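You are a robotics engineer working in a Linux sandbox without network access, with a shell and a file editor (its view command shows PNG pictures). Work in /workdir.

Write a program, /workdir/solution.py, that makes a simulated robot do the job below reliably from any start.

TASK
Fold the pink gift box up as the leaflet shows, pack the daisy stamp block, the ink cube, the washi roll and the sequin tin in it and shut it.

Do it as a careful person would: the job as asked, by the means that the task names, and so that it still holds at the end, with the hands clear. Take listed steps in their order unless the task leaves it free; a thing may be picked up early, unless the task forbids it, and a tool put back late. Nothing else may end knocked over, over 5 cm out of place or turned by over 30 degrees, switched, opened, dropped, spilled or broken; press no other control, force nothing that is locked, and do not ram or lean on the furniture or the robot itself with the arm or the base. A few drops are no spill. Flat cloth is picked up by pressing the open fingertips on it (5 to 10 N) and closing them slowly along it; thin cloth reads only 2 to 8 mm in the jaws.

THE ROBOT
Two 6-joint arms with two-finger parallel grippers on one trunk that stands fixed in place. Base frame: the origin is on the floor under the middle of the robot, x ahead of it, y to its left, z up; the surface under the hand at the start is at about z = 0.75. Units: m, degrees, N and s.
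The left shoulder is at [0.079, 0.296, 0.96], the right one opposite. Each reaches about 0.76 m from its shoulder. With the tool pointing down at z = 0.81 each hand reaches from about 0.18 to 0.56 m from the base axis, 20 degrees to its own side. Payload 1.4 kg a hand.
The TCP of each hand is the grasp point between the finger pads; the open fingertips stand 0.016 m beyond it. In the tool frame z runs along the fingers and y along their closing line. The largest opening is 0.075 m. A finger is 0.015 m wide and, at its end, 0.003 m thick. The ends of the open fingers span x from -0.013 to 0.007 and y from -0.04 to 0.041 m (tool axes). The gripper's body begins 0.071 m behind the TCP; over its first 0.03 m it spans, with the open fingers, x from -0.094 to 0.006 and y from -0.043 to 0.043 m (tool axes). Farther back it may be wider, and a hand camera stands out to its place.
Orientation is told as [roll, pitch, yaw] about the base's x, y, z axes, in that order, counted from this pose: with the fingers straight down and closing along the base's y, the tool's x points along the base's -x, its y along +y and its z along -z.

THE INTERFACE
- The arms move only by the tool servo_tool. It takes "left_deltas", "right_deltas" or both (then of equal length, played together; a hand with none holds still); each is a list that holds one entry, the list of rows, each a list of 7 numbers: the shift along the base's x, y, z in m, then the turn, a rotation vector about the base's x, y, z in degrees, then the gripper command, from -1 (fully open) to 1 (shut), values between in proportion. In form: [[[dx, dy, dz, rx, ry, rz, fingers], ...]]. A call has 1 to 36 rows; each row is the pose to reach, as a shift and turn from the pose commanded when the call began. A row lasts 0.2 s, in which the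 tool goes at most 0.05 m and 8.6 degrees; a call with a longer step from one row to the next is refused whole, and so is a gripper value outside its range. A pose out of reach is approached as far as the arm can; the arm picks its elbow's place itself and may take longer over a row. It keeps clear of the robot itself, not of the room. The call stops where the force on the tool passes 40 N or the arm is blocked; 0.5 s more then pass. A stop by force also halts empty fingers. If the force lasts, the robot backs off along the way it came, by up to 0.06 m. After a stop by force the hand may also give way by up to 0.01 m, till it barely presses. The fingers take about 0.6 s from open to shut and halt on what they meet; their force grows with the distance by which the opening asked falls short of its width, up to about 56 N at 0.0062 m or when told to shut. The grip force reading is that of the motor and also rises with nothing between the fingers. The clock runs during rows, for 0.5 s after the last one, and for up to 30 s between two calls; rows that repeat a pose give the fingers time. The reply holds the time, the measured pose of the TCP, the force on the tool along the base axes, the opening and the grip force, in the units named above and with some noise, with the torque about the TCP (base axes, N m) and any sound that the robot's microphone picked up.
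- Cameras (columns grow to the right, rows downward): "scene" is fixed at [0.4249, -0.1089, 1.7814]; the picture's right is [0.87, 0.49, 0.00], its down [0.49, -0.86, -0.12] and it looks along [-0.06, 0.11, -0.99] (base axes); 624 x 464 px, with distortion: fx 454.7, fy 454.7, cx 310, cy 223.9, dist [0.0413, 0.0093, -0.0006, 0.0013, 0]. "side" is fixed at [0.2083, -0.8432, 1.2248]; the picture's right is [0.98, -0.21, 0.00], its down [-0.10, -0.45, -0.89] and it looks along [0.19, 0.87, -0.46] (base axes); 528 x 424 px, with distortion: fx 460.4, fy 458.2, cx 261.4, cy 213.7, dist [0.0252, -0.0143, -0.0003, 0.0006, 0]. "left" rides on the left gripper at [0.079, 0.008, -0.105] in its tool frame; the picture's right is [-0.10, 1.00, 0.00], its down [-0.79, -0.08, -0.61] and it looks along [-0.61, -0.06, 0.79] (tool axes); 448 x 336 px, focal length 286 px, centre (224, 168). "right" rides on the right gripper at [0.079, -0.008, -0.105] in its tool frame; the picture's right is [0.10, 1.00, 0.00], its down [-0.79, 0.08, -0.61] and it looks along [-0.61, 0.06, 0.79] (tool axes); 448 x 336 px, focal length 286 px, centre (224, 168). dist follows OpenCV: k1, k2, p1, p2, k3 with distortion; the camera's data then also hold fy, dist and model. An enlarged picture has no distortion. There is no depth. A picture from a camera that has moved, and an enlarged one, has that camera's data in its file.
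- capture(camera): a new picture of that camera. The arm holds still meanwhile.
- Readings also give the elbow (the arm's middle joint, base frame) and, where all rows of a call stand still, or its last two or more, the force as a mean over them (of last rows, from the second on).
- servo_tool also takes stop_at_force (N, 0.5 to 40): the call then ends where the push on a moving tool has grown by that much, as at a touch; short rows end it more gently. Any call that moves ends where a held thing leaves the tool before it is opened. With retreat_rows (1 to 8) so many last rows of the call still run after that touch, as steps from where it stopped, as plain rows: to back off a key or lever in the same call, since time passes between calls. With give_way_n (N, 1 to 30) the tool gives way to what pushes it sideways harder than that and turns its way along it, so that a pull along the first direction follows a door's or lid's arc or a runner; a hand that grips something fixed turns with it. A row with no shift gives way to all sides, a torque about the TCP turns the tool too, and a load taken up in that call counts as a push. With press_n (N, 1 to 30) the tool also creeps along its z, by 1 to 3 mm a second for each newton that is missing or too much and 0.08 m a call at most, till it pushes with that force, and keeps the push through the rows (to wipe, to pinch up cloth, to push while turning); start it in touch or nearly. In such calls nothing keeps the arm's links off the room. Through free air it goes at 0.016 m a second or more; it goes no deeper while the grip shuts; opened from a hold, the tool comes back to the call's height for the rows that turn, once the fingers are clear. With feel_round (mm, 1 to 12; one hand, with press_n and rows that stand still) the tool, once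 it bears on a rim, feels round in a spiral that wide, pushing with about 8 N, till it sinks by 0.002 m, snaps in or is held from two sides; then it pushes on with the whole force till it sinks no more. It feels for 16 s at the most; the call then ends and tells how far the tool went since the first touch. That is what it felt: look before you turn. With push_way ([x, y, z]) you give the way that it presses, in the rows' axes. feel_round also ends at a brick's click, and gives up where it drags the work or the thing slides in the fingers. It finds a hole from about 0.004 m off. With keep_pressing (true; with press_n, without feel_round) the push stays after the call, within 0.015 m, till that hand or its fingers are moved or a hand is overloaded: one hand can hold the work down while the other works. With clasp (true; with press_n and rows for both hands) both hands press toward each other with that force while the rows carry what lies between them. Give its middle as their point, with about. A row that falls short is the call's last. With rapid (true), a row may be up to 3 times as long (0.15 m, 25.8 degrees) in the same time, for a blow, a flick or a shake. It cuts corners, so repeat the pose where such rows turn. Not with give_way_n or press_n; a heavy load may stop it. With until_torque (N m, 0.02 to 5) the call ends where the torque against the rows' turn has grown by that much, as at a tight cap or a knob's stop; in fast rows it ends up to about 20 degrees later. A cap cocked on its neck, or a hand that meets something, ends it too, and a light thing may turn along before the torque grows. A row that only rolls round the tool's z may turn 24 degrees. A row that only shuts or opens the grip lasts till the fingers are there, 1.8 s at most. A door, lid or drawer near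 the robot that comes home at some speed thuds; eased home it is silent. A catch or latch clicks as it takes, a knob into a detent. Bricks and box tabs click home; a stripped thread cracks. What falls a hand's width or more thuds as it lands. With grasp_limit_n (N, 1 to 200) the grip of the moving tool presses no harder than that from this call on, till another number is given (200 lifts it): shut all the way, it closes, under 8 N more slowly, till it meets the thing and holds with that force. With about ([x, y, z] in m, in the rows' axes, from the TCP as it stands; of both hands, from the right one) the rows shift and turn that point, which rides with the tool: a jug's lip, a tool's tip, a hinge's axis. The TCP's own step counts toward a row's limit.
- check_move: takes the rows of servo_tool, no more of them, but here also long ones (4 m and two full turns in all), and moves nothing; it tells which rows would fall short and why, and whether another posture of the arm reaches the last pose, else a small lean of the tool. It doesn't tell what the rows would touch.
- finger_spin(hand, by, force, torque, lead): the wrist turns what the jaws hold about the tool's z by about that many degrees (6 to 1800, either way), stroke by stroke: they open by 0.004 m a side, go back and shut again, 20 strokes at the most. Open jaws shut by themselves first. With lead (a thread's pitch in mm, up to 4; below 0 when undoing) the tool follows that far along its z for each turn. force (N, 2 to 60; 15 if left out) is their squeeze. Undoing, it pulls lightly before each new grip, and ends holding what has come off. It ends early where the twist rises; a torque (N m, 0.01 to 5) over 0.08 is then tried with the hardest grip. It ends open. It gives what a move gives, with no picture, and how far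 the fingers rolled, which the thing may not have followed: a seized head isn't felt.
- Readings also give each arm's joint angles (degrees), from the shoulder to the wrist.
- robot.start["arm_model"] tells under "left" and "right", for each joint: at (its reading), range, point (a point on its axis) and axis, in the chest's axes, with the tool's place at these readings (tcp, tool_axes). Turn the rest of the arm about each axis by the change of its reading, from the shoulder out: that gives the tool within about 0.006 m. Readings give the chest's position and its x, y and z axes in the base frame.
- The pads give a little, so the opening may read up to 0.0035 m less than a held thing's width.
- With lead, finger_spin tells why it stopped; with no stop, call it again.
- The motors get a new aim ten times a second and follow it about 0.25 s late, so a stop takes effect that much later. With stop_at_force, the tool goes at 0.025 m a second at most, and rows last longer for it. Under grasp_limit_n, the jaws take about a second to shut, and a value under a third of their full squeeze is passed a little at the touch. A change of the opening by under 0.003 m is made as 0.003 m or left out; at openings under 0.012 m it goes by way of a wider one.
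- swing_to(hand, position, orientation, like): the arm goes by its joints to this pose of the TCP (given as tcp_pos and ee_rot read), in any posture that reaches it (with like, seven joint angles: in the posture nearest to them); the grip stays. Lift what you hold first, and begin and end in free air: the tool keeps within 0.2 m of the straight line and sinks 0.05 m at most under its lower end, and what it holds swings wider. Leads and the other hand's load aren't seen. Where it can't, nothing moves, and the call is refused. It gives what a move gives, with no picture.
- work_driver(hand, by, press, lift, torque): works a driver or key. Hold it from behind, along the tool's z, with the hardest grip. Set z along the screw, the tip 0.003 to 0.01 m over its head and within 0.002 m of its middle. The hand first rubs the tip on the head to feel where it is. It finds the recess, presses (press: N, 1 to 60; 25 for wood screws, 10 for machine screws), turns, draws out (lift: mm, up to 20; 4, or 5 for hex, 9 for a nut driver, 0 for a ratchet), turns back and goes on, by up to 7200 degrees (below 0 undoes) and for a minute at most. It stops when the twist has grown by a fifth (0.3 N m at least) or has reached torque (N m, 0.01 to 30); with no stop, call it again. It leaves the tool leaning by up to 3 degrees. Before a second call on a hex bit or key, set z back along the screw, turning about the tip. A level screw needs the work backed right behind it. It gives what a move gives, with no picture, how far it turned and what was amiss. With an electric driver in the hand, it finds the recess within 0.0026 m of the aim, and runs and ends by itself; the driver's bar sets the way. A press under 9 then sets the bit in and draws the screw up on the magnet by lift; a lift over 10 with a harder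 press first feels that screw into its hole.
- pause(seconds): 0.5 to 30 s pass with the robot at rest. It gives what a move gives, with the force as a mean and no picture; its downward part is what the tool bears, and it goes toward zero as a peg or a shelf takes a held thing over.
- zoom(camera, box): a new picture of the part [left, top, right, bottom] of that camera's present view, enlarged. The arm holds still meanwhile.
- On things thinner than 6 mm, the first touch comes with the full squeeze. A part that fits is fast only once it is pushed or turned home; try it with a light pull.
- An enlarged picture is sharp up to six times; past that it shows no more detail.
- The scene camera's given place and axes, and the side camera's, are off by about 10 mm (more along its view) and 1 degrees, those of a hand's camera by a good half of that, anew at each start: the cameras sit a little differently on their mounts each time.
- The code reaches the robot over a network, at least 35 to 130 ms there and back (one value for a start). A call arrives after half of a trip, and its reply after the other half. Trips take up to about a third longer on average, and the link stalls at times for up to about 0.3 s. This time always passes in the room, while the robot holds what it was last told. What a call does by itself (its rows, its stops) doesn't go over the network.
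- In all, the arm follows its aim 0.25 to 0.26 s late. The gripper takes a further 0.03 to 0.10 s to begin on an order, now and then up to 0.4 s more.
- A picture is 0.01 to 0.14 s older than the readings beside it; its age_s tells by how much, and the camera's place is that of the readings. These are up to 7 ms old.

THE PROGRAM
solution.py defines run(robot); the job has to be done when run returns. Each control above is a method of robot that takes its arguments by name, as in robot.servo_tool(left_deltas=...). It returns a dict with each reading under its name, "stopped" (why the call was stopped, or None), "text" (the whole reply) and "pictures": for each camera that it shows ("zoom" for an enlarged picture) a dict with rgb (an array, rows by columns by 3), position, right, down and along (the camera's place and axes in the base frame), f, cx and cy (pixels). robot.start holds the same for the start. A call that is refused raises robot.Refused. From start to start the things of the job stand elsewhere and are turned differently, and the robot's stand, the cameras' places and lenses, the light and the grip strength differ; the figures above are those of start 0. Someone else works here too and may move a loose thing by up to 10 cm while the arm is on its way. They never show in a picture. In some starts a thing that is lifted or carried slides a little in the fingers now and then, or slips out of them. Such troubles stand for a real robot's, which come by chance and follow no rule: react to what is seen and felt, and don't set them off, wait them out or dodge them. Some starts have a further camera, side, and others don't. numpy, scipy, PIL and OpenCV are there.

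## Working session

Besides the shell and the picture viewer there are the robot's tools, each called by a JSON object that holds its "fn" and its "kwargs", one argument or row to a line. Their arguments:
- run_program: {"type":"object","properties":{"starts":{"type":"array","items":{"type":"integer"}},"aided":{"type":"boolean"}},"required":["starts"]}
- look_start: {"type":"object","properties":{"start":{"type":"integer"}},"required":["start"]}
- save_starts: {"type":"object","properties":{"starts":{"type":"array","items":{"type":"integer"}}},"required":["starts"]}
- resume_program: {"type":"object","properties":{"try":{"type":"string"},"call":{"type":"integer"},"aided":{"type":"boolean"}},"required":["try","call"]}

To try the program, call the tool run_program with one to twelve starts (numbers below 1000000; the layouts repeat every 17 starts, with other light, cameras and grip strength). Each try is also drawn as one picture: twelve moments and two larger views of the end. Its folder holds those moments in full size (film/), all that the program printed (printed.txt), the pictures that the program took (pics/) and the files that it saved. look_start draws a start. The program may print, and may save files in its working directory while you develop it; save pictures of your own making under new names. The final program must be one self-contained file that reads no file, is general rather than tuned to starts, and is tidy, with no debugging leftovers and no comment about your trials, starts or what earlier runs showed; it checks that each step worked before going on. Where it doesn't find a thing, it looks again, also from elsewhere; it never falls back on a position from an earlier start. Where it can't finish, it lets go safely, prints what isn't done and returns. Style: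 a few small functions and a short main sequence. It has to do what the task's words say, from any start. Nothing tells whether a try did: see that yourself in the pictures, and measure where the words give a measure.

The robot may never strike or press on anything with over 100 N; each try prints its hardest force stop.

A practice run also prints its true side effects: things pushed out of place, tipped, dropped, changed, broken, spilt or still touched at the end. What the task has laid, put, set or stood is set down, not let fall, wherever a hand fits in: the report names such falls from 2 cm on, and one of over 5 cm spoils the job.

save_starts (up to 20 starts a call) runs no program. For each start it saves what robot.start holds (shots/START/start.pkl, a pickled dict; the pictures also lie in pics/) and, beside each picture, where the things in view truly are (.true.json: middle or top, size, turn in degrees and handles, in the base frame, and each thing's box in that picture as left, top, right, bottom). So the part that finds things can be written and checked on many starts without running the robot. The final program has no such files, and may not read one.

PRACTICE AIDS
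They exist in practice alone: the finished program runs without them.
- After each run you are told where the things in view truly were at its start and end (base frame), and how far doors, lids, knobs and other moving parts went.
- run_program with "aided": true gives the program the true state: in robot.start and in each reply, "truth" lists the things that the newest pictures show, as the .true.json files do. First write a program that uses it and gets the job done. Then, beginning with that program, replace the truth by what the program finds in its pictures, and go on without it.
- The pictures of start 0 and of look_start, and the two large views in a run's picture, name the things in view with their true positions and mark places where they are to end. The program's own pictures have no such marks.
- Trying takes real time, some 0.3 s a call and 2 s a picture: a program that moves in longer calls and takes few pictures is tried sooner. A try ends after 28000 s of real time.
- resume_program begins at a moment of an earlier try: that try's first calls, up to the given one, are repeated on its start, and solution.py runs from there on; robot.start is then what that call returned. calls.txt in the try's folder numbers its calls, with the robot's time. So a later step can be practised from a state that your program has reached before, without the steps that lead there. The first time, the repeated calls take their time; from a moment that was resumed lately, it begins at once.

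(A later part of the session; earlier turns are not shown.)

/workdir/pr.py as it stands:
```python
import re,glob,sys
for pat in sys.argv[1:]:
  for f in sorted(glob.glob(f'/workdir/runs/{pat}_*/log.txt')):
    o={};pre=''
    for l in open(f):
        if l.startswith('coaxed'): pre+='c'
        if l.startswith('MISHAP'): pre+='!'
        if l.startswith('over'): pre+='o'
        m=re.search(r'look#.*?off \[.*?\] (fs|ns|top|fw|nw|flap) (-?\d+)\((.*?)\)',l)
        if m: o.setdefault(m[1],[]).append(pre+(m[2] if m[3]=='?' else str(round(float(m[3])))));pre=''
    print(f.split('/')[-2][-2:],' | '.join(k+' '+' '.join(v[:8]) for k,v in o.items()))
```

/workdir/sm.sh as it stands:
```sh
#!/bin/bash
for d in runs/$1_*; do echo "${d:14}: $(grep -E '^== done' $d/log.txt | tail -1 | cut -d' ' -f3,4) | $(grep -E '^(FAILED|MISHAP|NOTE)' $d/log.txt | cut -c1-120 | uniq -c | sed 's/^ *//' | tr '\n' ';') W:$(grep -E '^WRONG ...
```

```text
truly, at the start (base frame, m): pink gift box middle [0.393, -0.133, 0.751], turned -165.0 degrees; daisy stamp block middle [0.547, 0.223, 0.768], turned -144.0 degrees; pink gift box inside top [0.393, -0.135, 0.753], turned -165.0 degrees; ink cube middle [0.478, 0.181, 0.768], turned -154.0 degrees; washi roll middle [0.5, 0.299, 0.768], turned 32.0 degrees; sequin tin middle [0.431, 0.257, 0.767], turned -138.0 degrees; pink gift box right front ear middle [0.247, -0.055, 0.751], turned to -0.0 degrees (shut 90.0, open 0.0); pink gift box right side middle [0.276, -0.164, 0.751], turned to 0.0 degrees (shut 90.0, open 0.0); pink gift box front wall middle [0.364, -0.026, 0.751], turned to -0.0 degrees (shut 90.0, open 0.0); pink gift box wall top middle [0.357, 0.0, 0.751], turned to -0.0 degrees (shut 90.0, open 0.0); pink gift box inner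 wall middle [0.35, 0.026, 0.751], turned to 0.0 degrees (shut 90.0, open 0.0); pink gift box right back ear middle [0.304, -0.271, 0.751], turned to 0.0 degrees (shut 90.0, open 0.0); pink gift box back wall middle [0.421, -0.24, 0.751], turned to -0.0 degrees (shut 90.0, open 0.0); pink gift box left front ear middle [0.48, 0.006, 0.751], turned to -0.0 degrees (shut 90.0, open 0.0); pink gift box left side middle [0.509, -0.102, 0.751], turned to 0.0 degrees (shut 90.0, open 0.0); pink gift box left back ear middle [0.537, -0.209, 0.751], turned to 0.0 degrees (shut 90.0, open 0.0)
truly, at the end (base frame, m): pink gift box middle [0.389, -0.131, 0.751], turned -179.0 degrees; daisy stamp block middle [0.352, -0.171, 0.763], turned -178.0 degrees; pink gift box inside top [0.389, -0.133, 0.753], turned -179.0 degrees; ink cube middle [0.432, -0.161, 0.763], turned -163.0 degrees; washi roll middle [0.35, -0.106, 0.763], turned -49.0 degrees; sequin tin middle [0.429, -0.104, 0.762], turned 146.0 degrees; pink gift box right back ear middle [0.321, -0.216, 0.776], turned to 89.4 degrees (shut 90.0, open 0.0); pink gift box back wall middle [0.391, -0.219, 0.776], turned to 87.5 degrees (shut 90.0, open 0.0); pink gift box left back ear middle [0.46, -0.213, 0.776], turned to 89.4 degrees (shut 90.0, open 0.0); order board middle [0.486, 0.235, 0.754], turned -151.0 degrees; pink gift box right lid wing middle [0.298, -0.138, 0.778], turned to 94.6 degrees (shut 90.0, open 0.0)
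truly, parts that move: pink gift box right front ear turns from 90 (shut) to 0 (open) degrees: -0 at the start, -11.7 to 151.3 on the way, 89.6 at the end; pink gift box right side turns from 90 (shut) to 0 (open) degrees: 0 at the start, 0 to 140.1 on the way, 89.6 at the end; pink gift box front wall turns from 90 (shut) to 0 (open) degrees: -0 at the start, -0.1 to 91.2 on the way, 89.4 at the end; pink gift box wall top turns from 90 (shut) to 0 (open) degrees: -0 at the start, -0 to 97.6 on the way, 92.7 at the end; pink gift box inner wall turns from 90 (shut) to 0 (open) degrees: 0 at the start, 0 to 109 on the way, 86.4 at the end; pink gift box right back ear turns from 90 (shut) to 0 (open) degrees: 0 at the start, -11.7 to 150.9 on the way, 89.4 at the end; pink gift box back wall turns from 90 (shut) to 0 (open) degrees: -0 at the start, -0.6 to 90.5 on the way, 87.5 at the end; pink gift box left front ear turns from 90 (shut) to 0 (open) degrees: -0 at the start, -14.9 to 148.2 on the way, 89.6 at the end

start 87: the program ran to its end; ended at 1644 s after 717 calls; force stops 0; side effects: none; picture: runs/123_start87/film.png
truly, at the start (base frame, m): pink gift box middle [0.389, -0.09, 0.751], turned 149.0 degrees; daisy stamp block middle [0.49, 0.223, 0.768], turned -167.0 degrees; pink gift box inside top [0.388, -0.092, 0.753], turned 149.0 degrees; ink cube middle [0.411, 0.211, 0.768], turned -177.0 degrees; washi roll middle [0.476, 0.312, 0.768], turned 9.0 degrees; sequin tin middle [0.397, 0.3, 0.767], turned -161.0 degrees; pink gift box right side middle [0.286, -0.028, 0.751], turned to 0.0 degrees (shut 90.0, open 0.0); pink gift box right back ear middle [0.229, -0.122, 0.751], turned to 0.0 degrees (shut 90.0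, open 0.0); pink gift box right front ear middle [0.345, 0.068, 0.751], turned to -0.0 degrees (shut 90.0, open 0.0); pink gift box back wall middle [0.331, -0.185, 0.751], turned to -0.0 degrees (shut 90.0, open 0.0); pink gift box front wall middle [0.447, 0.004, 0.751], turned to -0.0 degrees (shut 90.0, open 0.0); pink gift box wall top middle [0.461, 0.028, 0.751], turned to -0.0 degrees (shut 90.0, open 0.0); pink gift box right lid wing middle [0.18, -0.22, 0.751], turned to 0.0 degrees (shut 90.0, open 0.0); pink gift box inner wall middle [0.475, 0.051, 0.751], turned to -0.0 degrees (shut 90.0, open 0.0); pink gift box lid middle [0.276, -0.275, 0.751], turned to -0.0 degrees (shut 90.0, open 0.0); pink gift box left side middle [0.492, -0.153, 0.751], turned to 0.0 degrees (shut 90.0, open 0.0)
truly, at the end (base frame, m): pink gift box middle [0.394, -0.144, 0.751], turned -177.0 degrees; daisy stamp block middle [0.353, -0.182, 0.763], turned 108.0 degrees; pink gift box inside top [0.394, -0.146, 0.753], turned -177.0 degrees; ink cube middle [0.436, -0.175, 0.763], turned 108.0 degrees; washi roll middle [0.35, -0.117, 0.763], turned -74.0 degrees; sequin tin middle [0.427, -0.115, 0.762], turned 151.0 degrees; pink gift box right back ear middle [0.329, -0.231, 0.776], turned to 89.4 degrees (shut 90.0, open 0.0); pink gift box back wall middle [0.398, -0.232, 0.776], turned to 87.6 degrees (shut 90.0, open 0.0); order board middle [0.444, 0.262, 0.754], turned -171.0 degrees; pink gift box left back ear middle [0.468, -0.224, 0.776], turned to 89.4 degrees (shut 90.0, open 0.0); pink gift box right lid wing middle [0.303, -0.154, 0.777], turned to 93.0 degrees (shut 90.0, open 0.0); pink gift box right side middle [0.297, -0.149, 0.776], turned to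 89.6 degrees (shut 90.0, open 0.0); pink gift box lid middle [0.394, -0.151, 0.796], turned to 94.8 degrees (shut 90.0, open 0.0)
truly, parts that move: pink gift box right side turns from 90 (shut) to 0 (open) degrees: 0 at the start, 0 to 144.5 on the way, 89.6 at the end; pink gift box right back ear turns from 90 (shut) to 0 (open) degrees: 0 at the start, -23.6 to 151.7 on the way, 89.4 at the end; pink gift box right front ear turns from 90 (shut) to 0 (open) degrees: -0 at the start, -23.6 to 150.3 on the way, 89.6 at the end; pink gift box back wall turns from 90 (shut) to 0 (open) degrees: -0 at the start, -0.7 to 90.5 on the way, 87.6 at the end; pink gift box front wall turns from 90 (shut) to 0 (open) degrees: -0 at the start, -0.1 to 90.9 on the way, 89.4 at the end; pink gift box wall top turns from 90 (shut) to 0 (open) degrees: -0 at the start, -0 to 98.4 on the way, 93 at the end; pink gift box right lid wing turns from 90 (shut) to 0 (open) degrees: 0 at the start, 0 to 155.7 on the way, 93 at the end; pink gift box inner wall turns from 90 (shut) to 0 (open) degrees: -0 at the start, -0 to 109.4 on the way, 86.1 at the end

start 89: the program ran to its end; ended at 1494 s after 633 calls; force stops 0; side effects: none; picture: runs/123_start89/film.png
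truly, at the start (base frame, m): pink gift box middle [0.431, -0.19, 0.751], turned 141.0 degrees; daisy stamp block middle [0.361, 0.151, 0.768], turned 20.0 degrees; pink gift box inside top [0.43, -0.191, 0.753], turned 141.0 degrees; ink cube middle [0.438, 0.173, 0.768], turned 10.0 degrees; washi roll middle [0.386, 0.065, 0.768], turned -164.0 degrees; sequin tin middle [0.463, 0.087, 0.767], turned 26.0 degrees; order board middle [0.412, 0.119, 0.754], turned 16.0 degrees; pink gift box right side middle [0.338, -0.113, 0.751], turned to 0.0 degrees (shut 90.0, open 0.0); pink gift box right back ear middle [0.268, -0.198, 0.751], turned to 0.0 degrees (shut 90.0, open 0.0); pink gift box right front ear middle [0.41, -0.026, 0.751], turned to -0.0 degrees (shut 90.0, open 0.0); pink gift box back wall middle [0.361, -0.275, 0.751], turned to -0.0 degrees (shut 90.0, open 0.0); pink gift box right lid wing middle [0.207, -0.289, 0.751], turned to 0.0 degrees (shut 90.0, open 0.0); pink gift box front wall middle [0.502, -0.104, 0.751], turned to -0.0 degrees (shut 90.0, open 0.0); pink gift box wall top middle [0.519, -0.083, 0.751], turned to -0.0 degrees (shut 90.0, open 0.0); pink gift box lid middle [0.294, -0.357, 0.751], turned to -0.0 degrees (shut 90.0, open 0.0); pink gift box inner wall middle [0.536, -0.062, 0.751], turned to -0.0 degrees (shut 90.0, open 0.0)
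truly, at the end (base frame, m): pink gift box middle [0.394, -0.145, 0.751], turned -179.0 degrees; daisy stamp block middle [0.352, -0.179, 0.763], turned 2.0 degrees; pink gift box inside top [0.394, -0.147, 0.753], turned -179.0 degrees; ink cube middle [0.434, -0.171, 0.763], turned -89.0 degrees; washi roll middle [0.353, -0.117, 0.763], turned 156.0 degrees; sequin tin middle [0.433, -0.116, 0.762], turned -9.0 degrees; pink gift box right back ear middle [0.325, -0.229, 0.776], turned to 89.4 degrees (shut 90.0, open 0.0); pink gift box back wall middle [0.395, -0.233, 0.776], turned to 87.5 degrees (shut 90.0, open 0.0); pink gift box left back ear middle [0.464, -0.228, 0.775], turned to 89.4 degrees (shut 90.0, open 0.0); pink gift box right lid wing middle [0.303, -0.15, 0.778], turned to 93.3 degrees (shut 90.0, open 0.0)
truly, parts that move: pink gift box right side turns from 90 (shut) to 0 (open) degrees: 0 at the start, 0 to 143.7 on the way, 89.7 at the end; pink gift box right back ear turns from 90 (shut) to 0 (open) degrees: 0 at the start, -21.4 to 153.3 on the way, 89.4 at the end; pink gift box right front ear turns from 90 (shut) to 0 (open) degrees: -0 at the start, -21.5 to 151.5 on the way, 89.6 at the end; pink gift box back wall turns from 90 (shut) to 0 (open) degrees: -0 at the start, -0.4 to 90.5 on the way, 87.5 at the end; pink gift box right lid wing turns from 90 (shut) to 0 (open) degrees: 0 at the start, 0 to 156.4 on the way, 93.3 at the end; pink gift box front wall turns from 90 (shut) to 0 (open) degrees: -0 at the start, -0.1 to 90.8 on the way, 89.4 at the end; pink gift box wall top turns from 90 (shut) to 0 (open) degrees: -0 at the start, -0 to 98.4 on the way, 94 at the end; pink gift box lid turns from 90 (shut) to 0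 (open) degrees: -0 at the start, -0.6 to 94.2 on the way, 94.2 at the end

start 91: the program ran to its end; ended at 1701 s after 731 calls; force stops 0; side effects: none; picture: runs/123_start91/film.png
truly, at the start (base frame, m): pink gift box middle [0.411, -0.119, 0.751], turned -171.0 degrees; daisy stamp block middle [0.35, 0.221, 0.768], turned 65.0 degrees; pink gift box inside top [0.411, -0.12, 0.753], turned -171.0 degrees; ink cube middle [0.389, 0.291, 0.768], turned 55.0 degrees; washi roll middle [0.428, 0.177, 0.768], turned -119.0 degrees; sequin tin middle [0.467, 0.247, 0.767], turned 71.0 degrees; pink gift box right front ear middle [0.274, -0.027, 0.751], turned to -0.0 degrees (shut 90.0, open 0.0); pink gift box right side middle [0.292, -0.138, 0.751], turned to 0.0 degrees (shut 90.0, open 0.0); pink gift box front wall middle [0.394, -0.009, 0.751], turned to -0.0 degrees (shut 90.0, open 0.0); pink gift box wall top middle [0.389, 0.018, 0.751], turned to -0.0 degrees (shut 90.0, open 0.0); order board middle [0.409, 0.234, 0.754], turned 61.0 degrees; pink gift box inner wall middle [0.385, 0.044, 0.751], turned to 0.0 degrees (shut 90.0, open 0.0); pink gift box right back ear middle [0.309, -0.246, 0.751], turned to 0.0 degrees (shut 90.0, open 0.0); pink gift box back wall middle [0.428, -0.228, 0.751], turned to -0.0 degrees (shut 90.0, open 0.0); pink gift box left front ear middle [0.512, 0.011, 0.751], turned to -0.0 degrees (shut 90.0, open 0.0); pink gift box left side middle [0.53, -0.1, 0.751], turned to 0.0 degrees (shut 90.0, open 0.0)
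truly, at the end (base frame, m): pink gift box middle [0.387, -0.145, 0.751], turned -180.0 degrees; daisy stamp block middle [0.35, -0.169, 0.763], turned 0.0 degrees; pink gift box inside top [0.387, -0.147, 0.753], turned -180.0 degrees; ink cube middle [0.428, -0.172, 0.763], turned 16.0 degrees; washi roll middle [0.35, -0.101, 0.763], turned -179.0 degrees; sequin tin middle [0.428, -0.115, 0.762], turned 10.0 degrees; pink gift box right back ear middle [0.318, -0.229, 0.776], turned to 89.6 degrees (shut 90.0, open 0.0); pink gift box back wall middle [0.387, -0.233, 0.776], turned to 88.0 degrees (shut 90.0, open 0.0); order board middle [0.413, 0.238, 0.754], turned 60.0 degrees; pink gift box left back ear middle [0.457, -0.228, 0.776], turned to 89.4 degrees (shut 90.0, open 0.0); pink gift box right lid wing middle [0.296, -0.149, 0.778], turned to 93.1 degrees (shut 90.0, open 0.0); pink gift box right side middle [0.291, -0.145, 0.776], turned to 89.6 degrees (shut 90.0, open 0.0); pink gift box lid middle [0.387, -0.152, 0.796], turned to 94.3 degrees (shut 90.0, open 0.0)
truly, parts that move: pink gift box right front ear turns from 90 (shut) to 0 (open) degrees: -0 at the start, -22.4 to 150.6 on the way, 89.6 at the end; pink gift box right side turns from 90 (shut) to 0 (open) degrees: 0 at the start, 0 to 144.1 on the way, 89.6 at the end; pink gift box front wall turns from 90 (shut) to 0 (open) degrees: -0 at the start, -0.1 to 90.8 on the way, 89.4 at the end; pink gift box wall top turns from 90 (shut) to 0 (open) degrees: -0 at the start, -0 to 98.4 on the way, 92 at the end; pink gift box inner wall turns from 90 (shut) to 0 (open) degrees: 0 at the start, -1.3 to 109.2 on the way, 87.2 at the end; pink gift box right back ear turns from 90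 (shut) to 0 (open) degrees: 0 at the start, -22.4 to 151 on the way, 89.6 at the end; pink gift box back wall turns from 90 (shut) to 0 (open) degrees: -0 at the start, -0.2 to 90.5 on the way, 88 at the end; pink gift box left front ear turns from 90 (shut) to 0 (open) degrees: -0 at the start, -22.2 to 148.1 on the way, 89.6 at the end

start 93: the program ran to its end; ended at 2030 s after 869 calls; force stops 0; side effects: none; picture: runs/123_start93/film.png
truly, at the start (base frame, m): pink gift box middle [0.367, -0.228, 0.751], turned 179.0 degrees; daisy stamp block middle [0.442, 0.105, 0.768], turned -127.0 degrees; pink gift box inside top [0.367, -0.23, 0.753], turned 179.0 degrees; ink cube middle [0.39, 0.044, 0.768], turned -137.0 degrees; washi roll middle [0.374, 0.164, 0.768], turned 49.0 degrees; sequin tin middle [0.322, 0.103, 0.767], turned -121.0 degrees; pink gift box back wall middle [0.365, -0.339, 0.751], turned to -0.0 degrees (shut 90.0, open 0.0); pink gift box right side middle [0.247, -0.225, 0.751], turned to 0.0 degrees (shut 90.0, open 0.0); pink gift box left side middle [0.488, -0.231, 0.751], turned to 0.0 degrees (shut 90.0, open 0.0); pink gift box front wall middle [0.37, -0.117, 0.751], turned to -0.0 degrees (shut 90.0, open 0.0); pink gift box right back ear middle [0.245, -0.336, 0.751], turned to 0.0 degrees (shut 90.0, open 0.0); pink gift box left back ear middle [0.485, -0.341, 0.751], turned to 0.0 degrees (shut 90.0, open 0.0); pink gift box wall top middle [0.37, -0.09, 0.751], turned to -0.0 degrees (shut 90.0, open 0.0); pink gift box right front ear middle [0.249, -0.113, 0.751], turned to -0.0 degrees (shut 90.0, open 0.0); pink gift box left front ear middle [0.49, -0.118, 0.751], turned to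 -0.0 degrees (shut 90.0, open 0.0); pink gift box lid middle [0.363, -0.444, 0.751], turned to 0.0 degrees (shut 90.0, open 0.0)
truly, at the end (base frame, m): pink gift box middle [0.391, -0.16, 0.751], turned -180.0 degrees; daisy stamp block middle [0.353, -0.192, 0.763], turned -179.0 degrees; pink gift box inside top [0.391, -0.162, 0.753], turned -180.0 degrees; ink cube middle [0.432, -0.184, 0.763], turned -149.0 degrees; washi roll middle [0.352, -0.127, 0.763], turned -10.0 degrees; sequin tin middle [0.433, -0.122, 0.762], turned -159.0 degrees; pink gift box right back ear middle [0.322, -0.244, 0.776], turned to 89.4 degrees (shut 90.0, open 0.0); pink gift box back wall middle [0.392, -0.248, 0.776], turned to 87.5 degrees (shut 90.0, open 0.0); pink gift box left back ear middle [0.461, -0.243, 0.775], turned to 89.4 degrees (shut 90.0, open 0.0); pink gift box right lid wing middle [0.3, -0.165, 0.777], turned to 93.7 degrees (shut 90.0, open 0.0); pink gift box right side middle [0.294, -0.161, 0.776], turned to 89.6 degrees (shut 90.0, open 0.0); pink gift box lid middle [0.391, -0.167, 0.796], turned to 94.8 degrees (shut 90.0, open 0.0); gift box leaflet middle [0.626, -0.327, 0.883], turned -88.0 degrees
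truly, parts that move: pink gift box back wall turns from 90 (shut) to 0 (open) degrees: -0 at the start, -0.4 to 90.5 on the way, 87.5 at the end; pink gift box right side turns from 90 (shut) to 0 (open) degrees: 0 at the start, 0 to 143.7 on the way, 89.6 at the end; pink gift box left side turns from 90 (shut) to 0 (open) degrees: 0 at the start, 0 to 141.7 on the way, 90.1 at the end; pink gift box front wall turns from 90 (shut) to 0 (open) degrees: -0 at the start, -0.1 to 91.1 on the way, 89.4 at the end; pink gift box right back ear turns from 90 (shut) to 0 (open) degrees: 0 at the start, -21.4 to 150.9 on the way, 89.4 at the end; pink gift box left back ear turns from 90 (shut) to 0 (open) degrees: 0 at the start, -14.9 to 146.7 on the way, 89.4 at the end; pink gift box wall top turns from 90 (shut) to 0 (open) degrees: -0 at the start, -0 to 98.2 on the way, 86.1 at the end; pink gift box right front ear turns from 90 (shut) to 0 (open) degrees: -0 at the start, -21.5 to 150.1 on the way, 89.6 at the end

start 95: the program ran to its end; ended at 1534 s after 638 calls; force stops 0; side effects: none; picture: runs/123_start95/film.png
truly, at the start (base frame, m): pink gift box middle [0.477, -0.131, 0.751], turned 176.0 degrees; daisy stamp block middle [0.346, 0.181, 0.768], turned 109.0 degrees; pink gift box inside top [0.477, -0.133, 0.753], turned 176.0 degrees; ink cube middle [0.326, 0.258, 0.768], turned 99.0 degrees; washi roll middle [0.433, 0.203, 0.768], turned -75.0 degrees; sequin tin middle [0.413, 0.281, 0.767], turned 115.0 degrees; order board middle [0.38, 0.231, 0.754], turned 105.0 degrees; pink gift box right front ear middle [0.365, -0.011, 0.751], turned to -0.0 degrees (shut 90.0, open 0.0); pink gift box right side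 middle [0.357, -0.123, 0.751], turned to 0.0 degrees (shut 90.0, open 0.0); pink gift box right back ear middle [0.349, -0.233, 0.751], turned to 0.0 degrees (shut 90.0, open 0.0); pink gift box front wall middle [0.485, -0.021, 0.751], turned to -0.0 degrees (shut 90.0, open 0.0); pink gift box inner wall middle [0.489, 0.034, 0.751], turned to 0.0 degrees (shut 90.0, open 0.0); pink gift box wall top middle [0.487, 0.007, 0.751], turned to -0.0 degrees (shut 90.0, open 0.0); pink gift box back wall middle [0.469, -0.242, 0.751], turned to -0.0 degrees (shut 90.0, open 0.0); pink gift box right lid wing middle [0.351, -0.342, 0.751], turned to 0.0 degrees (shut 90.0, open 0.0); pink gift box left front ear middle [0.605, -0.027, 0.751], turned to -0.0 degrees (shut 90.0, open 0.0)
truly, at the end (base frame, m): pink gift box middle [0.375, -0.146, 0.751], turned -179.0 degrees; daisy stamp block middle [0.339, -0.171, 0.763], turned 91.0 degrees; pink gift box inside top [0.375, -0.148, 0.753], turned -179.0 degrees; ink cube middle [0.415, -0.16, 0.763], turned 16.0 degrees; washi roll middle [0.338, -0.102, 0.763], turned -135.0 degrees; sequin tin middle [0.419, -0.095, 0.762], turned 35.0 degrees; pink gift box right back ear middle [0.306, -0.231, 0.776], turned to 89.9 degrees (shut 90.0, open 0.0); order board middle [0.381, 0.23, 0.754], turned 105.0 degrees; pink gift box back wall middle [0.376, -0.234, 0.776], turned to 88.0 degrees (shut 90.0, open 0.0); pink gift box left back ear middle [0.446, -0.229, 0.776], turned to 89.4 degrees (shut 90.0, open 0.0)
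truly, parts that move: pink gift box right front ear turns from 90 (shut) to 0 (open) degrees: -0 at the start, -19.7 to 147.3 on the way, 89.6 at the end; pink gift box right side turns from 90 (shut) to 0 (open) degrees: 0 at the start, 0 to 143.1 on the way, 89.6 at the end; pink gift box right back ear turns from 90 (shut) to 0 (open) degrees: 0 at the start, -19.6 to 152.5 on the way, 89.9 at the end; pink gift box front wall turns from 90 (shut) to 0 (open) degrees: -0 at the start, -0.1 to 91.3 on the way, 89.4 at the end; pink gift box inner wall turns from 90 (shut) to 0 (open) degrees: 0 at the start, 0 to 108.7 on the way, 86.9 at the end; pink gift box wall top turns from 90 (shut) to 0 (open) degrees: -0 at the start, -0 to 98.2 on the way, 92.3 at the end; pink gift box back wall turns from 90 (shut) to 0 (open) degrees: -0 at the start, -0.6 to 90.6 on the way, 88 at the end; pink gift box right lid wing turns from 90 (shut) to 0 (open) degrees: 0 at the start, 0 to 158.1 on the way, 94.1 at the end

start 97: the program ran to its end; ended at 1547 s after 651 calls; force stops 0; side effects: none; picture: runs/123_start97/film.png
truly, at the start (base frame, m): pink gift box middle [0.429, -0.187, 0.751], turned -170.0 degrees; daisy stamp block middle [0.428, 0.106, 0.768], turned 84.0 degrees; pink gift box inside top [0.429, -0.189, 0.753], turned -170.0 degrees; ink cube middle [0.442, 0.184, 0.768], turned 74.0 degrees; washi roll middle [0.517, 0.09, 0.768], turned -100.0 degrees; sequin tin middle [0.531, 0.169, 0.767], turned 90.0 degrees; pink gift box right front ear middle [0.291, -0.097, 0.751], turned to -0.0 degrees (shut 90.0, open 0.0); pink gift box right side middle [0.31, -0.208, 0.751], turned to 0.0 degrees (shut 90.0, open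 0.0); pink gift box front wall middle [0.41, -0.078, 0.751], turned to -0.0 degrees (shut 90.0, open 0.0); pink gift box wall top middle [0.405, -0.051, 0.751], turned to -0.0 degrees (shut 90.0, open 0.0); pink gift box inner wall middle [0.401, -0.024, 0.751], turned to 0.0 degrees (shut 90.0, open 0.0); pink gift box right back ear middle [0.33, -0.316, 0.751], turned to 0.0 degrees (shut 90.0, open 0.0); pink gift box left front ear middle [0.528, -0.055, 0.751], turned to -0.0 degrees (shut 90.0, open 0.0); pink gift box back wall middle [0.448, -0.296, 0.751], turned to -0.0 degrees (shut 90.0, open 0.0); pink gift box left side middle [0.548, -0.166, 0.751], turned to 0.0 degrees (shut 90.0, open 0.0); order board middle [0.48, 0.137, 0.754], turned 80.0 degrees
truly, at the end (base frame, m): pink gift box middle [0.39, -0.157, 0.751], turned 179.0 degrees; daisy stamp block middle [0.35, -0.188, 0.763], turned -1.0 degrees; pink gift box inside top [0.39, -0.159, 0.753], turned 179.0 degrees; ink cube middle [0.428, -0.188, 0.763], turned 29.0 degrees; washi roll middle [0.351, -0.129, 0.763], turned -163.0 degrees; sequin tin middle [0.431, -0.132, 0.762], turned 33.0 degrees; pink gift box right back ear middle [0.318, -0.239, 0.776], turned to 89.4 degrees (shut 90.0, open 0.0); pink gift box back wall middle [0.388, -0.245, 0.776], turned to 87.5 degrees (shut 90.0, open 0.0); pink gift box left back ear middle [0.457, -0.242, 0.776], turned to 89.4 degrees (shut 90.0, open 0.0); pink gift box right lid wing middle [0.298, -0.159, 0.777], turned to 92.4 degrees (shut 90.0, open 0.0); pink gift box right side middle [0.293, -0.155, 0.776], turned to 89.8 degrees (shut 90.0, open 0.0); pink gift box lid middle [0.39, -0.164, 0.796], turned to 94.8 degrees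 (shut 90.0, open 0.0)
truly, parts that move: pink gift box right front ear turns from 90 (shut) to 0 (open) degrees: -0 at the start, -23.2 to 150.4 on the way, 89.6 at the end; pink gift box right side turns from 90 (shut) to 0 (open) degrees: 0 at the start, 0 to 144.4 on the way, 89.8 at the end; pink gift box front wall turns from 90 (shut) to 0 (open) degrees: -0 at the start, -0.1 to 90.9 on the way, 89.4 at the end; pink gift box wall top turns from 90 (shut) to 0 (open) degrees: -0 at the start, -0 to 98.2 on the way, 94.6 at the end; pink gift box inner wall turns from 90 (shut) to 0 (open) degrees: 0 at the start, 0 to 109.8 on the way, 84.6 at the end; pink gift box right back ear turns from 90 (shut) to 0 (open) degrees: 0 at the start, -23.2 to 152.3 on the way, 89.4 at the end; pink gift box left front ear turns from 90 (shut) to 0 (open) degrees: -0 at the start, -17.2 to 149.7 on the way, 89.6 at the end; pink gift box back wall turns from 90 (shut) to 0 (open) degrees: -0 at the start, -0.3 to 90.5 on the way, 87.5 at the end

start 98: the program ran to its end; ended at 1745 s after 738 calls; force stops 0; side effects: none; picture: runs/123_start98/film.png
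truly, at the start (base frame, m): pink gift box middle [0.449, -0.085, 0.751], turned 168.0 degrees; daisy stamp block middle [0.365, 0.349, 0.768], turned -26.0 degrees; pink gift box inside top [0.448, -0.086, 0.753], turned 168.0 degrees; ink cube middle [0.434, 0.309, 0.768], turned -36.0 degrees; washi roll middle [0.32, 0.272, 0.768], turned 150.0 degrees; sequin tin middle [0.389, 0.231, 0.767], turned -20.0 degrees; order board middle [0.377, 0.29, 0.754], turned -30.0 degrees; pink gift box right side middle [0.331, -0.059, 0.751], turned to 0.0 degrees (shut 90.0, open 0.0); pink gift box right front ear middle [0.355, 0.05, 0.751], turned to -0.0 degrees (shut 90.0, open 0.0); pink gift box right back ear middle [0.308, -0.167, 0.751], turned to 0.0 degrees (shut 90.0, open 0.0); pink gift box front wall middle [0.472, 0.023, 0.751], turned to -0.0 degrees (shut 90.0, open 0.0); pink gift box wall top middle [0.478, 0.05, 0.751], turned to -0.0 degrees (shut 90.0, open 0.0); pink gift box back wall middle [0.425, -0.193, 0.751], turned to -0.0 degrees (shut 90.0, open 0.0); pink gift box inner wall middle [0.484, 0.077, 0.751], turned to -0.0 degrees (shut 90.0, open 0.0); pink gift box right lid wing middle [0.294, -0.276, 0.751], turned to 0.0 degrees (shut 90.0, open 0.0); pink gift box lid middle [0.403, -0.296, 0.751], turned to 0.0 degrees (shut 90.0, open 0.0)
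truly, at the end (base frame, m): pink gift box middle [0.383, -0.156, 0.751], turned -177.0 degrees; daisy stamp block middle [0.344, -0.188, 0.763], turned -56.0 degrees; pink gift box inside top [0.383, -0.158, 0.753], turned -177.0 degrees; ink cube middle [0.426, -0.181, 0.763], turned -72.0 degrees; washi roll middle [0.342, -0.117, 0.763], turned 72.0 degrees; sequin tin middle [0.417, -0.123, 0.762], turned -52.0 degrees; order board middle [0.378, 0.29, 0.754], turned -31.0 degrees; pink gift box right back ear middle [0.317, -0.243, 0.776], turned to 89.4 degrees (shut 90.0, open 0.0); pink gift box back wall middle [0.387, -0.244, 0.776], turned to 87.5 degrees (shut 90.0, open 0.0); pink gift box left back ear middle [0.456, -0.236, 0.776], turned to 89.4 degrees (shut 90.0, open 0.0); pink gift box right lid wing middle [0.292, -0.165, 0.777], turned to 93.1 degrees (shut 90.0, open 0.0); pink gift box right side middle [0.286, -0.161, 0.776], turned to 89.6 degrees (shut 90.0, open 0.0); pink gift box lid middle [0.383, -0.163, 0.796], turned to 94.8 degrees (shut 90.0, open 0.0)
truly, parts that move: pink gift box right side turns from 90 (shut) to 0 (open) degrees: 0 at the start, 0 to 142.7 on the way, 89.6 at the end; pink gift box right front ear turns from 90 (shut) to 0 (open) degrees: -0 at the start, -18.7 to 147.8 on the way, 89.6 at the end; pink gift box right back ear turns from 90 (shut) to 0 (open) degrees: 0 at the start, -18.6 to 152.9 on the way, 89.4 at the end; pink gift box front wall turns from 90 (shut) to 0 (open) degrees: -0 at the start, -0.1 to 90.9 on the way, 89.4 at the end; pink gift box wall top turns from 90 (shut) to 0 (open) degrees: -0 at the start, -0 to 97.9 on the way, 91 at the end; pink gift box back wall turns from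 90 (shut) to 0 (open) degrees: -0 at the start, -0.4 to 90.5 on the way, 87.5 at the end; pink gift box inner wall turns from 90 (shut) to 0 (open) degrees: -0 at the start, -1 to 107 on the way, 88.1 at the end; pink gift box right lid wing turns from 90 (shut) to 0 (open) degrees: 0 at the start, 0 to 156.1 on the way, 93.1 at the end

start 105: the program ran to its end; ended at 1585 s after 668 calls; force stops 0; side effects: none; picture: runs/123_start105/film.png
truly, at the start (base frame, m): pink gift box middle [0.552, -0.21, 0.751], turned 159.0 degrees; daisy stamp block middle [0.492, 0.154, 0.768], turned -45.0 degrees; pink gift box inside top [0.551, -0.212, 0.753], turned 159.0 degrees; ink cube middle [0.544, 0.093, 0.768], turned -55.0 degrees; washi roll middle [0.424, 0.095, 0.768], turned 131.0 degrees; sequin tin middle [0.476, 0.034, 0.767], turned -39.0 degrees; pink gift box right back ear middle [0.4, -0.27, 0.751], turned to 0.0 degrees (shut 90.0, open 0.0); pink gift box right side middle [0.439, -0.167, 0.751], turned to 0.0 degrees (shut 90.0, open 0.0); pink gift box right lid wing middle [0.37, -0.375, 0.751], turned to 0.0 degrees (shut 90.0, open 0.0); order board middle [0.484, 0.094, 0.754], turned -49.0 degrees; pink gift box back wall middle [0.512, -0.313, 0.751], turned to -0.0 degrees (shut 90.0, open 0.0); pink gift box right front ear middle [0.479, -0.062, 0.751], turned to -0.0 degrees (shut 90.0, open 0.0); pink gift box lid middle [0.475, -0.412, 0.751], turned to 0.0 degrees (shut 90.0, open 0.0); pink gift box front wall middle [0.591, -0.106, 0.751], turned to -0.0 degrees (shut 90.0, open 0.0); pink gift box wall top middle [0.601, -0.081, 0.751], turned to -0.0 degrees (shut 90.0, open 0.0); pink gift box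 lid flap middle [0.439, -0.506, 0.751], turned to 0.0 degrees (shut 90.0, open 0.0)
truly, at the end (base frame, m): pink gift box middle [0.422, -0.134, 0.751], turned -180.0 degrees; daisy stamp block middle [0.382, -0.171, 0.763], turned -74.0 degrees; pink gift box inside top [0.422, -0.136, 0.753], turned -180.0 degrees; ink cube middle [0.462, -0.162, 0.763], turned -74.0 degrees; washi roll middle [0.383, -0.115, 0.763], turned 81.0 degrees; sequin tin middle [0.461, -0.114, 0.762], turned -69.0 degrees; pink gift box right back ear middle [0.352, -0.218, 0.776], turned to 89.4 degrees (shut 90.0, open 0.0); pink gift box back wall middle [0.422, -0.222, 0.776], turned to 87.5 degrees (shut 90.0, open 0.0); pink gift box left back ear middle [0.491, -0.218, 0.775], turned to 89.5 degrees (shut 90.0, open 0.0); pink gift box right lid wing middle [0.33, -0.139, 0.777], turned to 91.3 degrees (shut 90.0, open 0.0); pink gift box right side middle [0.325, -0.134, 0.776], turned to 89.6 degrees (shut 90.0, open 0.0)
truly, parts that move: pink gift box right back ear turns from 90 (shut) to 0 (open) degrees: 0 at the start, -20 to 152.2 on the way, 89.4 at the end; pink gift box right side turns from 90 (shut) to 0 (open) degrees: 0 at the start, 0 to 143.2 on the way, 89.6 at the end; pink gift box right lid wing turns from 90 (shut) to 0 (open) degrees: 0 at the start, 0 to 152.9 on the way, 91.3 at the end; pink gift box back wall turns from 90 (shut) to 0 (open) degrees: -0 at the start, -0.3 to 90.5 on the way, 87.5 at the end; pink gift box right front ear turns from 90 (shut) to 0 (open) degrees: -0 at the start, -20 to 148.4 on the way, 89.6 at the end; pink gift box lid turns from 90 (shut) to 0 (open) degrees: 0 at the start, -0.6 to 94.8 on the way, 94.8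 at the end; pink gift box front wall turns from 90 (shut) to 0 (open) degrees: -0 at the start, -0.1 to 91.1 on the way, 89.4 at the end; pink gift box wall top turns from 90 (shut) to 0 (open) degrees: -0 at the start, -0 to 98.2 on the way, 90.5 at the end
```

```bash
cd /workdir && cp -r src src_v9 && ./sm.sh 123 && python3 pr.py 123 && grep -E 'sc ([0-9]|1[0-9]|2[0-9]|3[0-9]) ' runs/123_*/log.txt | cut -c1-150; cat > endm.py <<'E'
import pickle,cv2,numpy as np,glob,sys
ims=[]
for r in sorted(glob.glob(f'/workdir/runs/{sys.argv[1]}_*')):
    row=[]
    for pat in ('zoom','left'):
        f=sorted(glob.glob(f'{r}/pics/*_{pat}.png'),key=lambda s:int(s.split('/')[-1].split('_')[0]))[-1]
        im=cv2.imread(f); im=cv2.resize(im,(330,280),interpolation=cv2.INTER_AREA); row.append(im)
    im=np.hstack(row); cv2.putText(im,r.split('start')[-1],(5,22),0,0.8,(0,255,255),2); ims.append(im)
while len(ims)%3: ims.append(0*ims[0])
cv2.imwrite('/workdir/v1.png',np.vstack([np.hstack(ims[i:i+3]) for i in range(0,len(ims),3)]))
E
python3 - 123 < endm.py
```

```text
105: 7 shut_lid |  W:
82: 7 shut_lid |  W:
83: 7 shut_lid | 1 NOTE a finger came down on the sequin tin; W:
84: 7 shut_lid |  W:
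86: 7 shut_lid | 1 NOTE the ink cube is not held well; W:near front ear,
87: 7 shut_lid |  W:place,lid,back,
89: 7 shut_lid |  W:
91: 7 shut_lid |  W:far side,near front ear,
93: 7 shut_lid |  W:
95: 7 shut_lid | 1 NOTE the washi roll has been moved; W:back,
97: 7 shut_lid |  W:top,
98: 7 shut_lid |  W:near front ear,lid,
05 fs 22 36 83 83 | ns 26 40 72 o85 | top 16 | fw 19 36 76 o96 | nw 33 66 o92 | flap 33 66
82 fs 27 59 o84 84 | ns 27 52 74 o87 | top 1 18 | fw 28 50 o94 | nw 33 66 o94 | flap 33 64
83 fs 29 56 81 o86 86 | ns 25 39 74 o86 | top 18 | fw 29 56 o94 | nw 34 67 o94 | flap 32 62 o69
84 fs 16 35 82 o85 85 | ns 0 c2 25 40 74 o86 | top 6 21 | fw 13 33 68 o93 | nw 33 67 o92 | flap 32 67
86 fs 0 c1 9 31 46 80 o84 84 | ns 20 32 57 o84 | top 17 | fw 2 c4 29 36 73 o95 | nw 2 c4 33 76 o95 | flap 30 56 o67
87 fs 12 32 68 o85 84 | ns 26 40 75 o86 | top 18 | fw 31 41 74 o95 | nw 32 74 o93 | flap 31 54 o70
89 fs 30 72 o86 86 | ns 26 43 73 o86 | top 1 19 | fw 32 59 o94 | nw 33 66 o94 | flap 35 65
91 fs 5 29 65 o83 o86 86 | ns 24 43 74 o86 | top 16 | fw 0 c2 8 38 76 o95 | nw 33 68 o93 | flap 30 45 75
93 fs 20 34 73 o84 84 | ns 4 c7 30 49 75 o86 | top 9 22 | fw 0 c1 28 35 77 o94 | nw 0 c1 29 55 o94 | flap 29 43 77
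95 fs 9 40 83 83 | ns 26 48 74 o85 | top 18 | fw 29 53 o92 | nw 34 68 o95 | flap 34 71
97 fs 19 33 68 o85 85 | ns 26 47 74 o86 | top 16 | fw 31 42 75 o94 | nw 34 66 o93 | flap 31 60 o68
98 fs 11 28 62 o84 84 | ns 26 46 74 o85 | top 18 | fw 0 c1 30 36 74 o93 | nw 0 c1 32 69 o94 | flap 32 66
runs/123_start91/log.txt:  look#47 [ 384. -141.] -0.2 sc 36 off [0 0 0 0 0] lid 94(94.3) back 86(88.0) flap 86(?) #cam 
```

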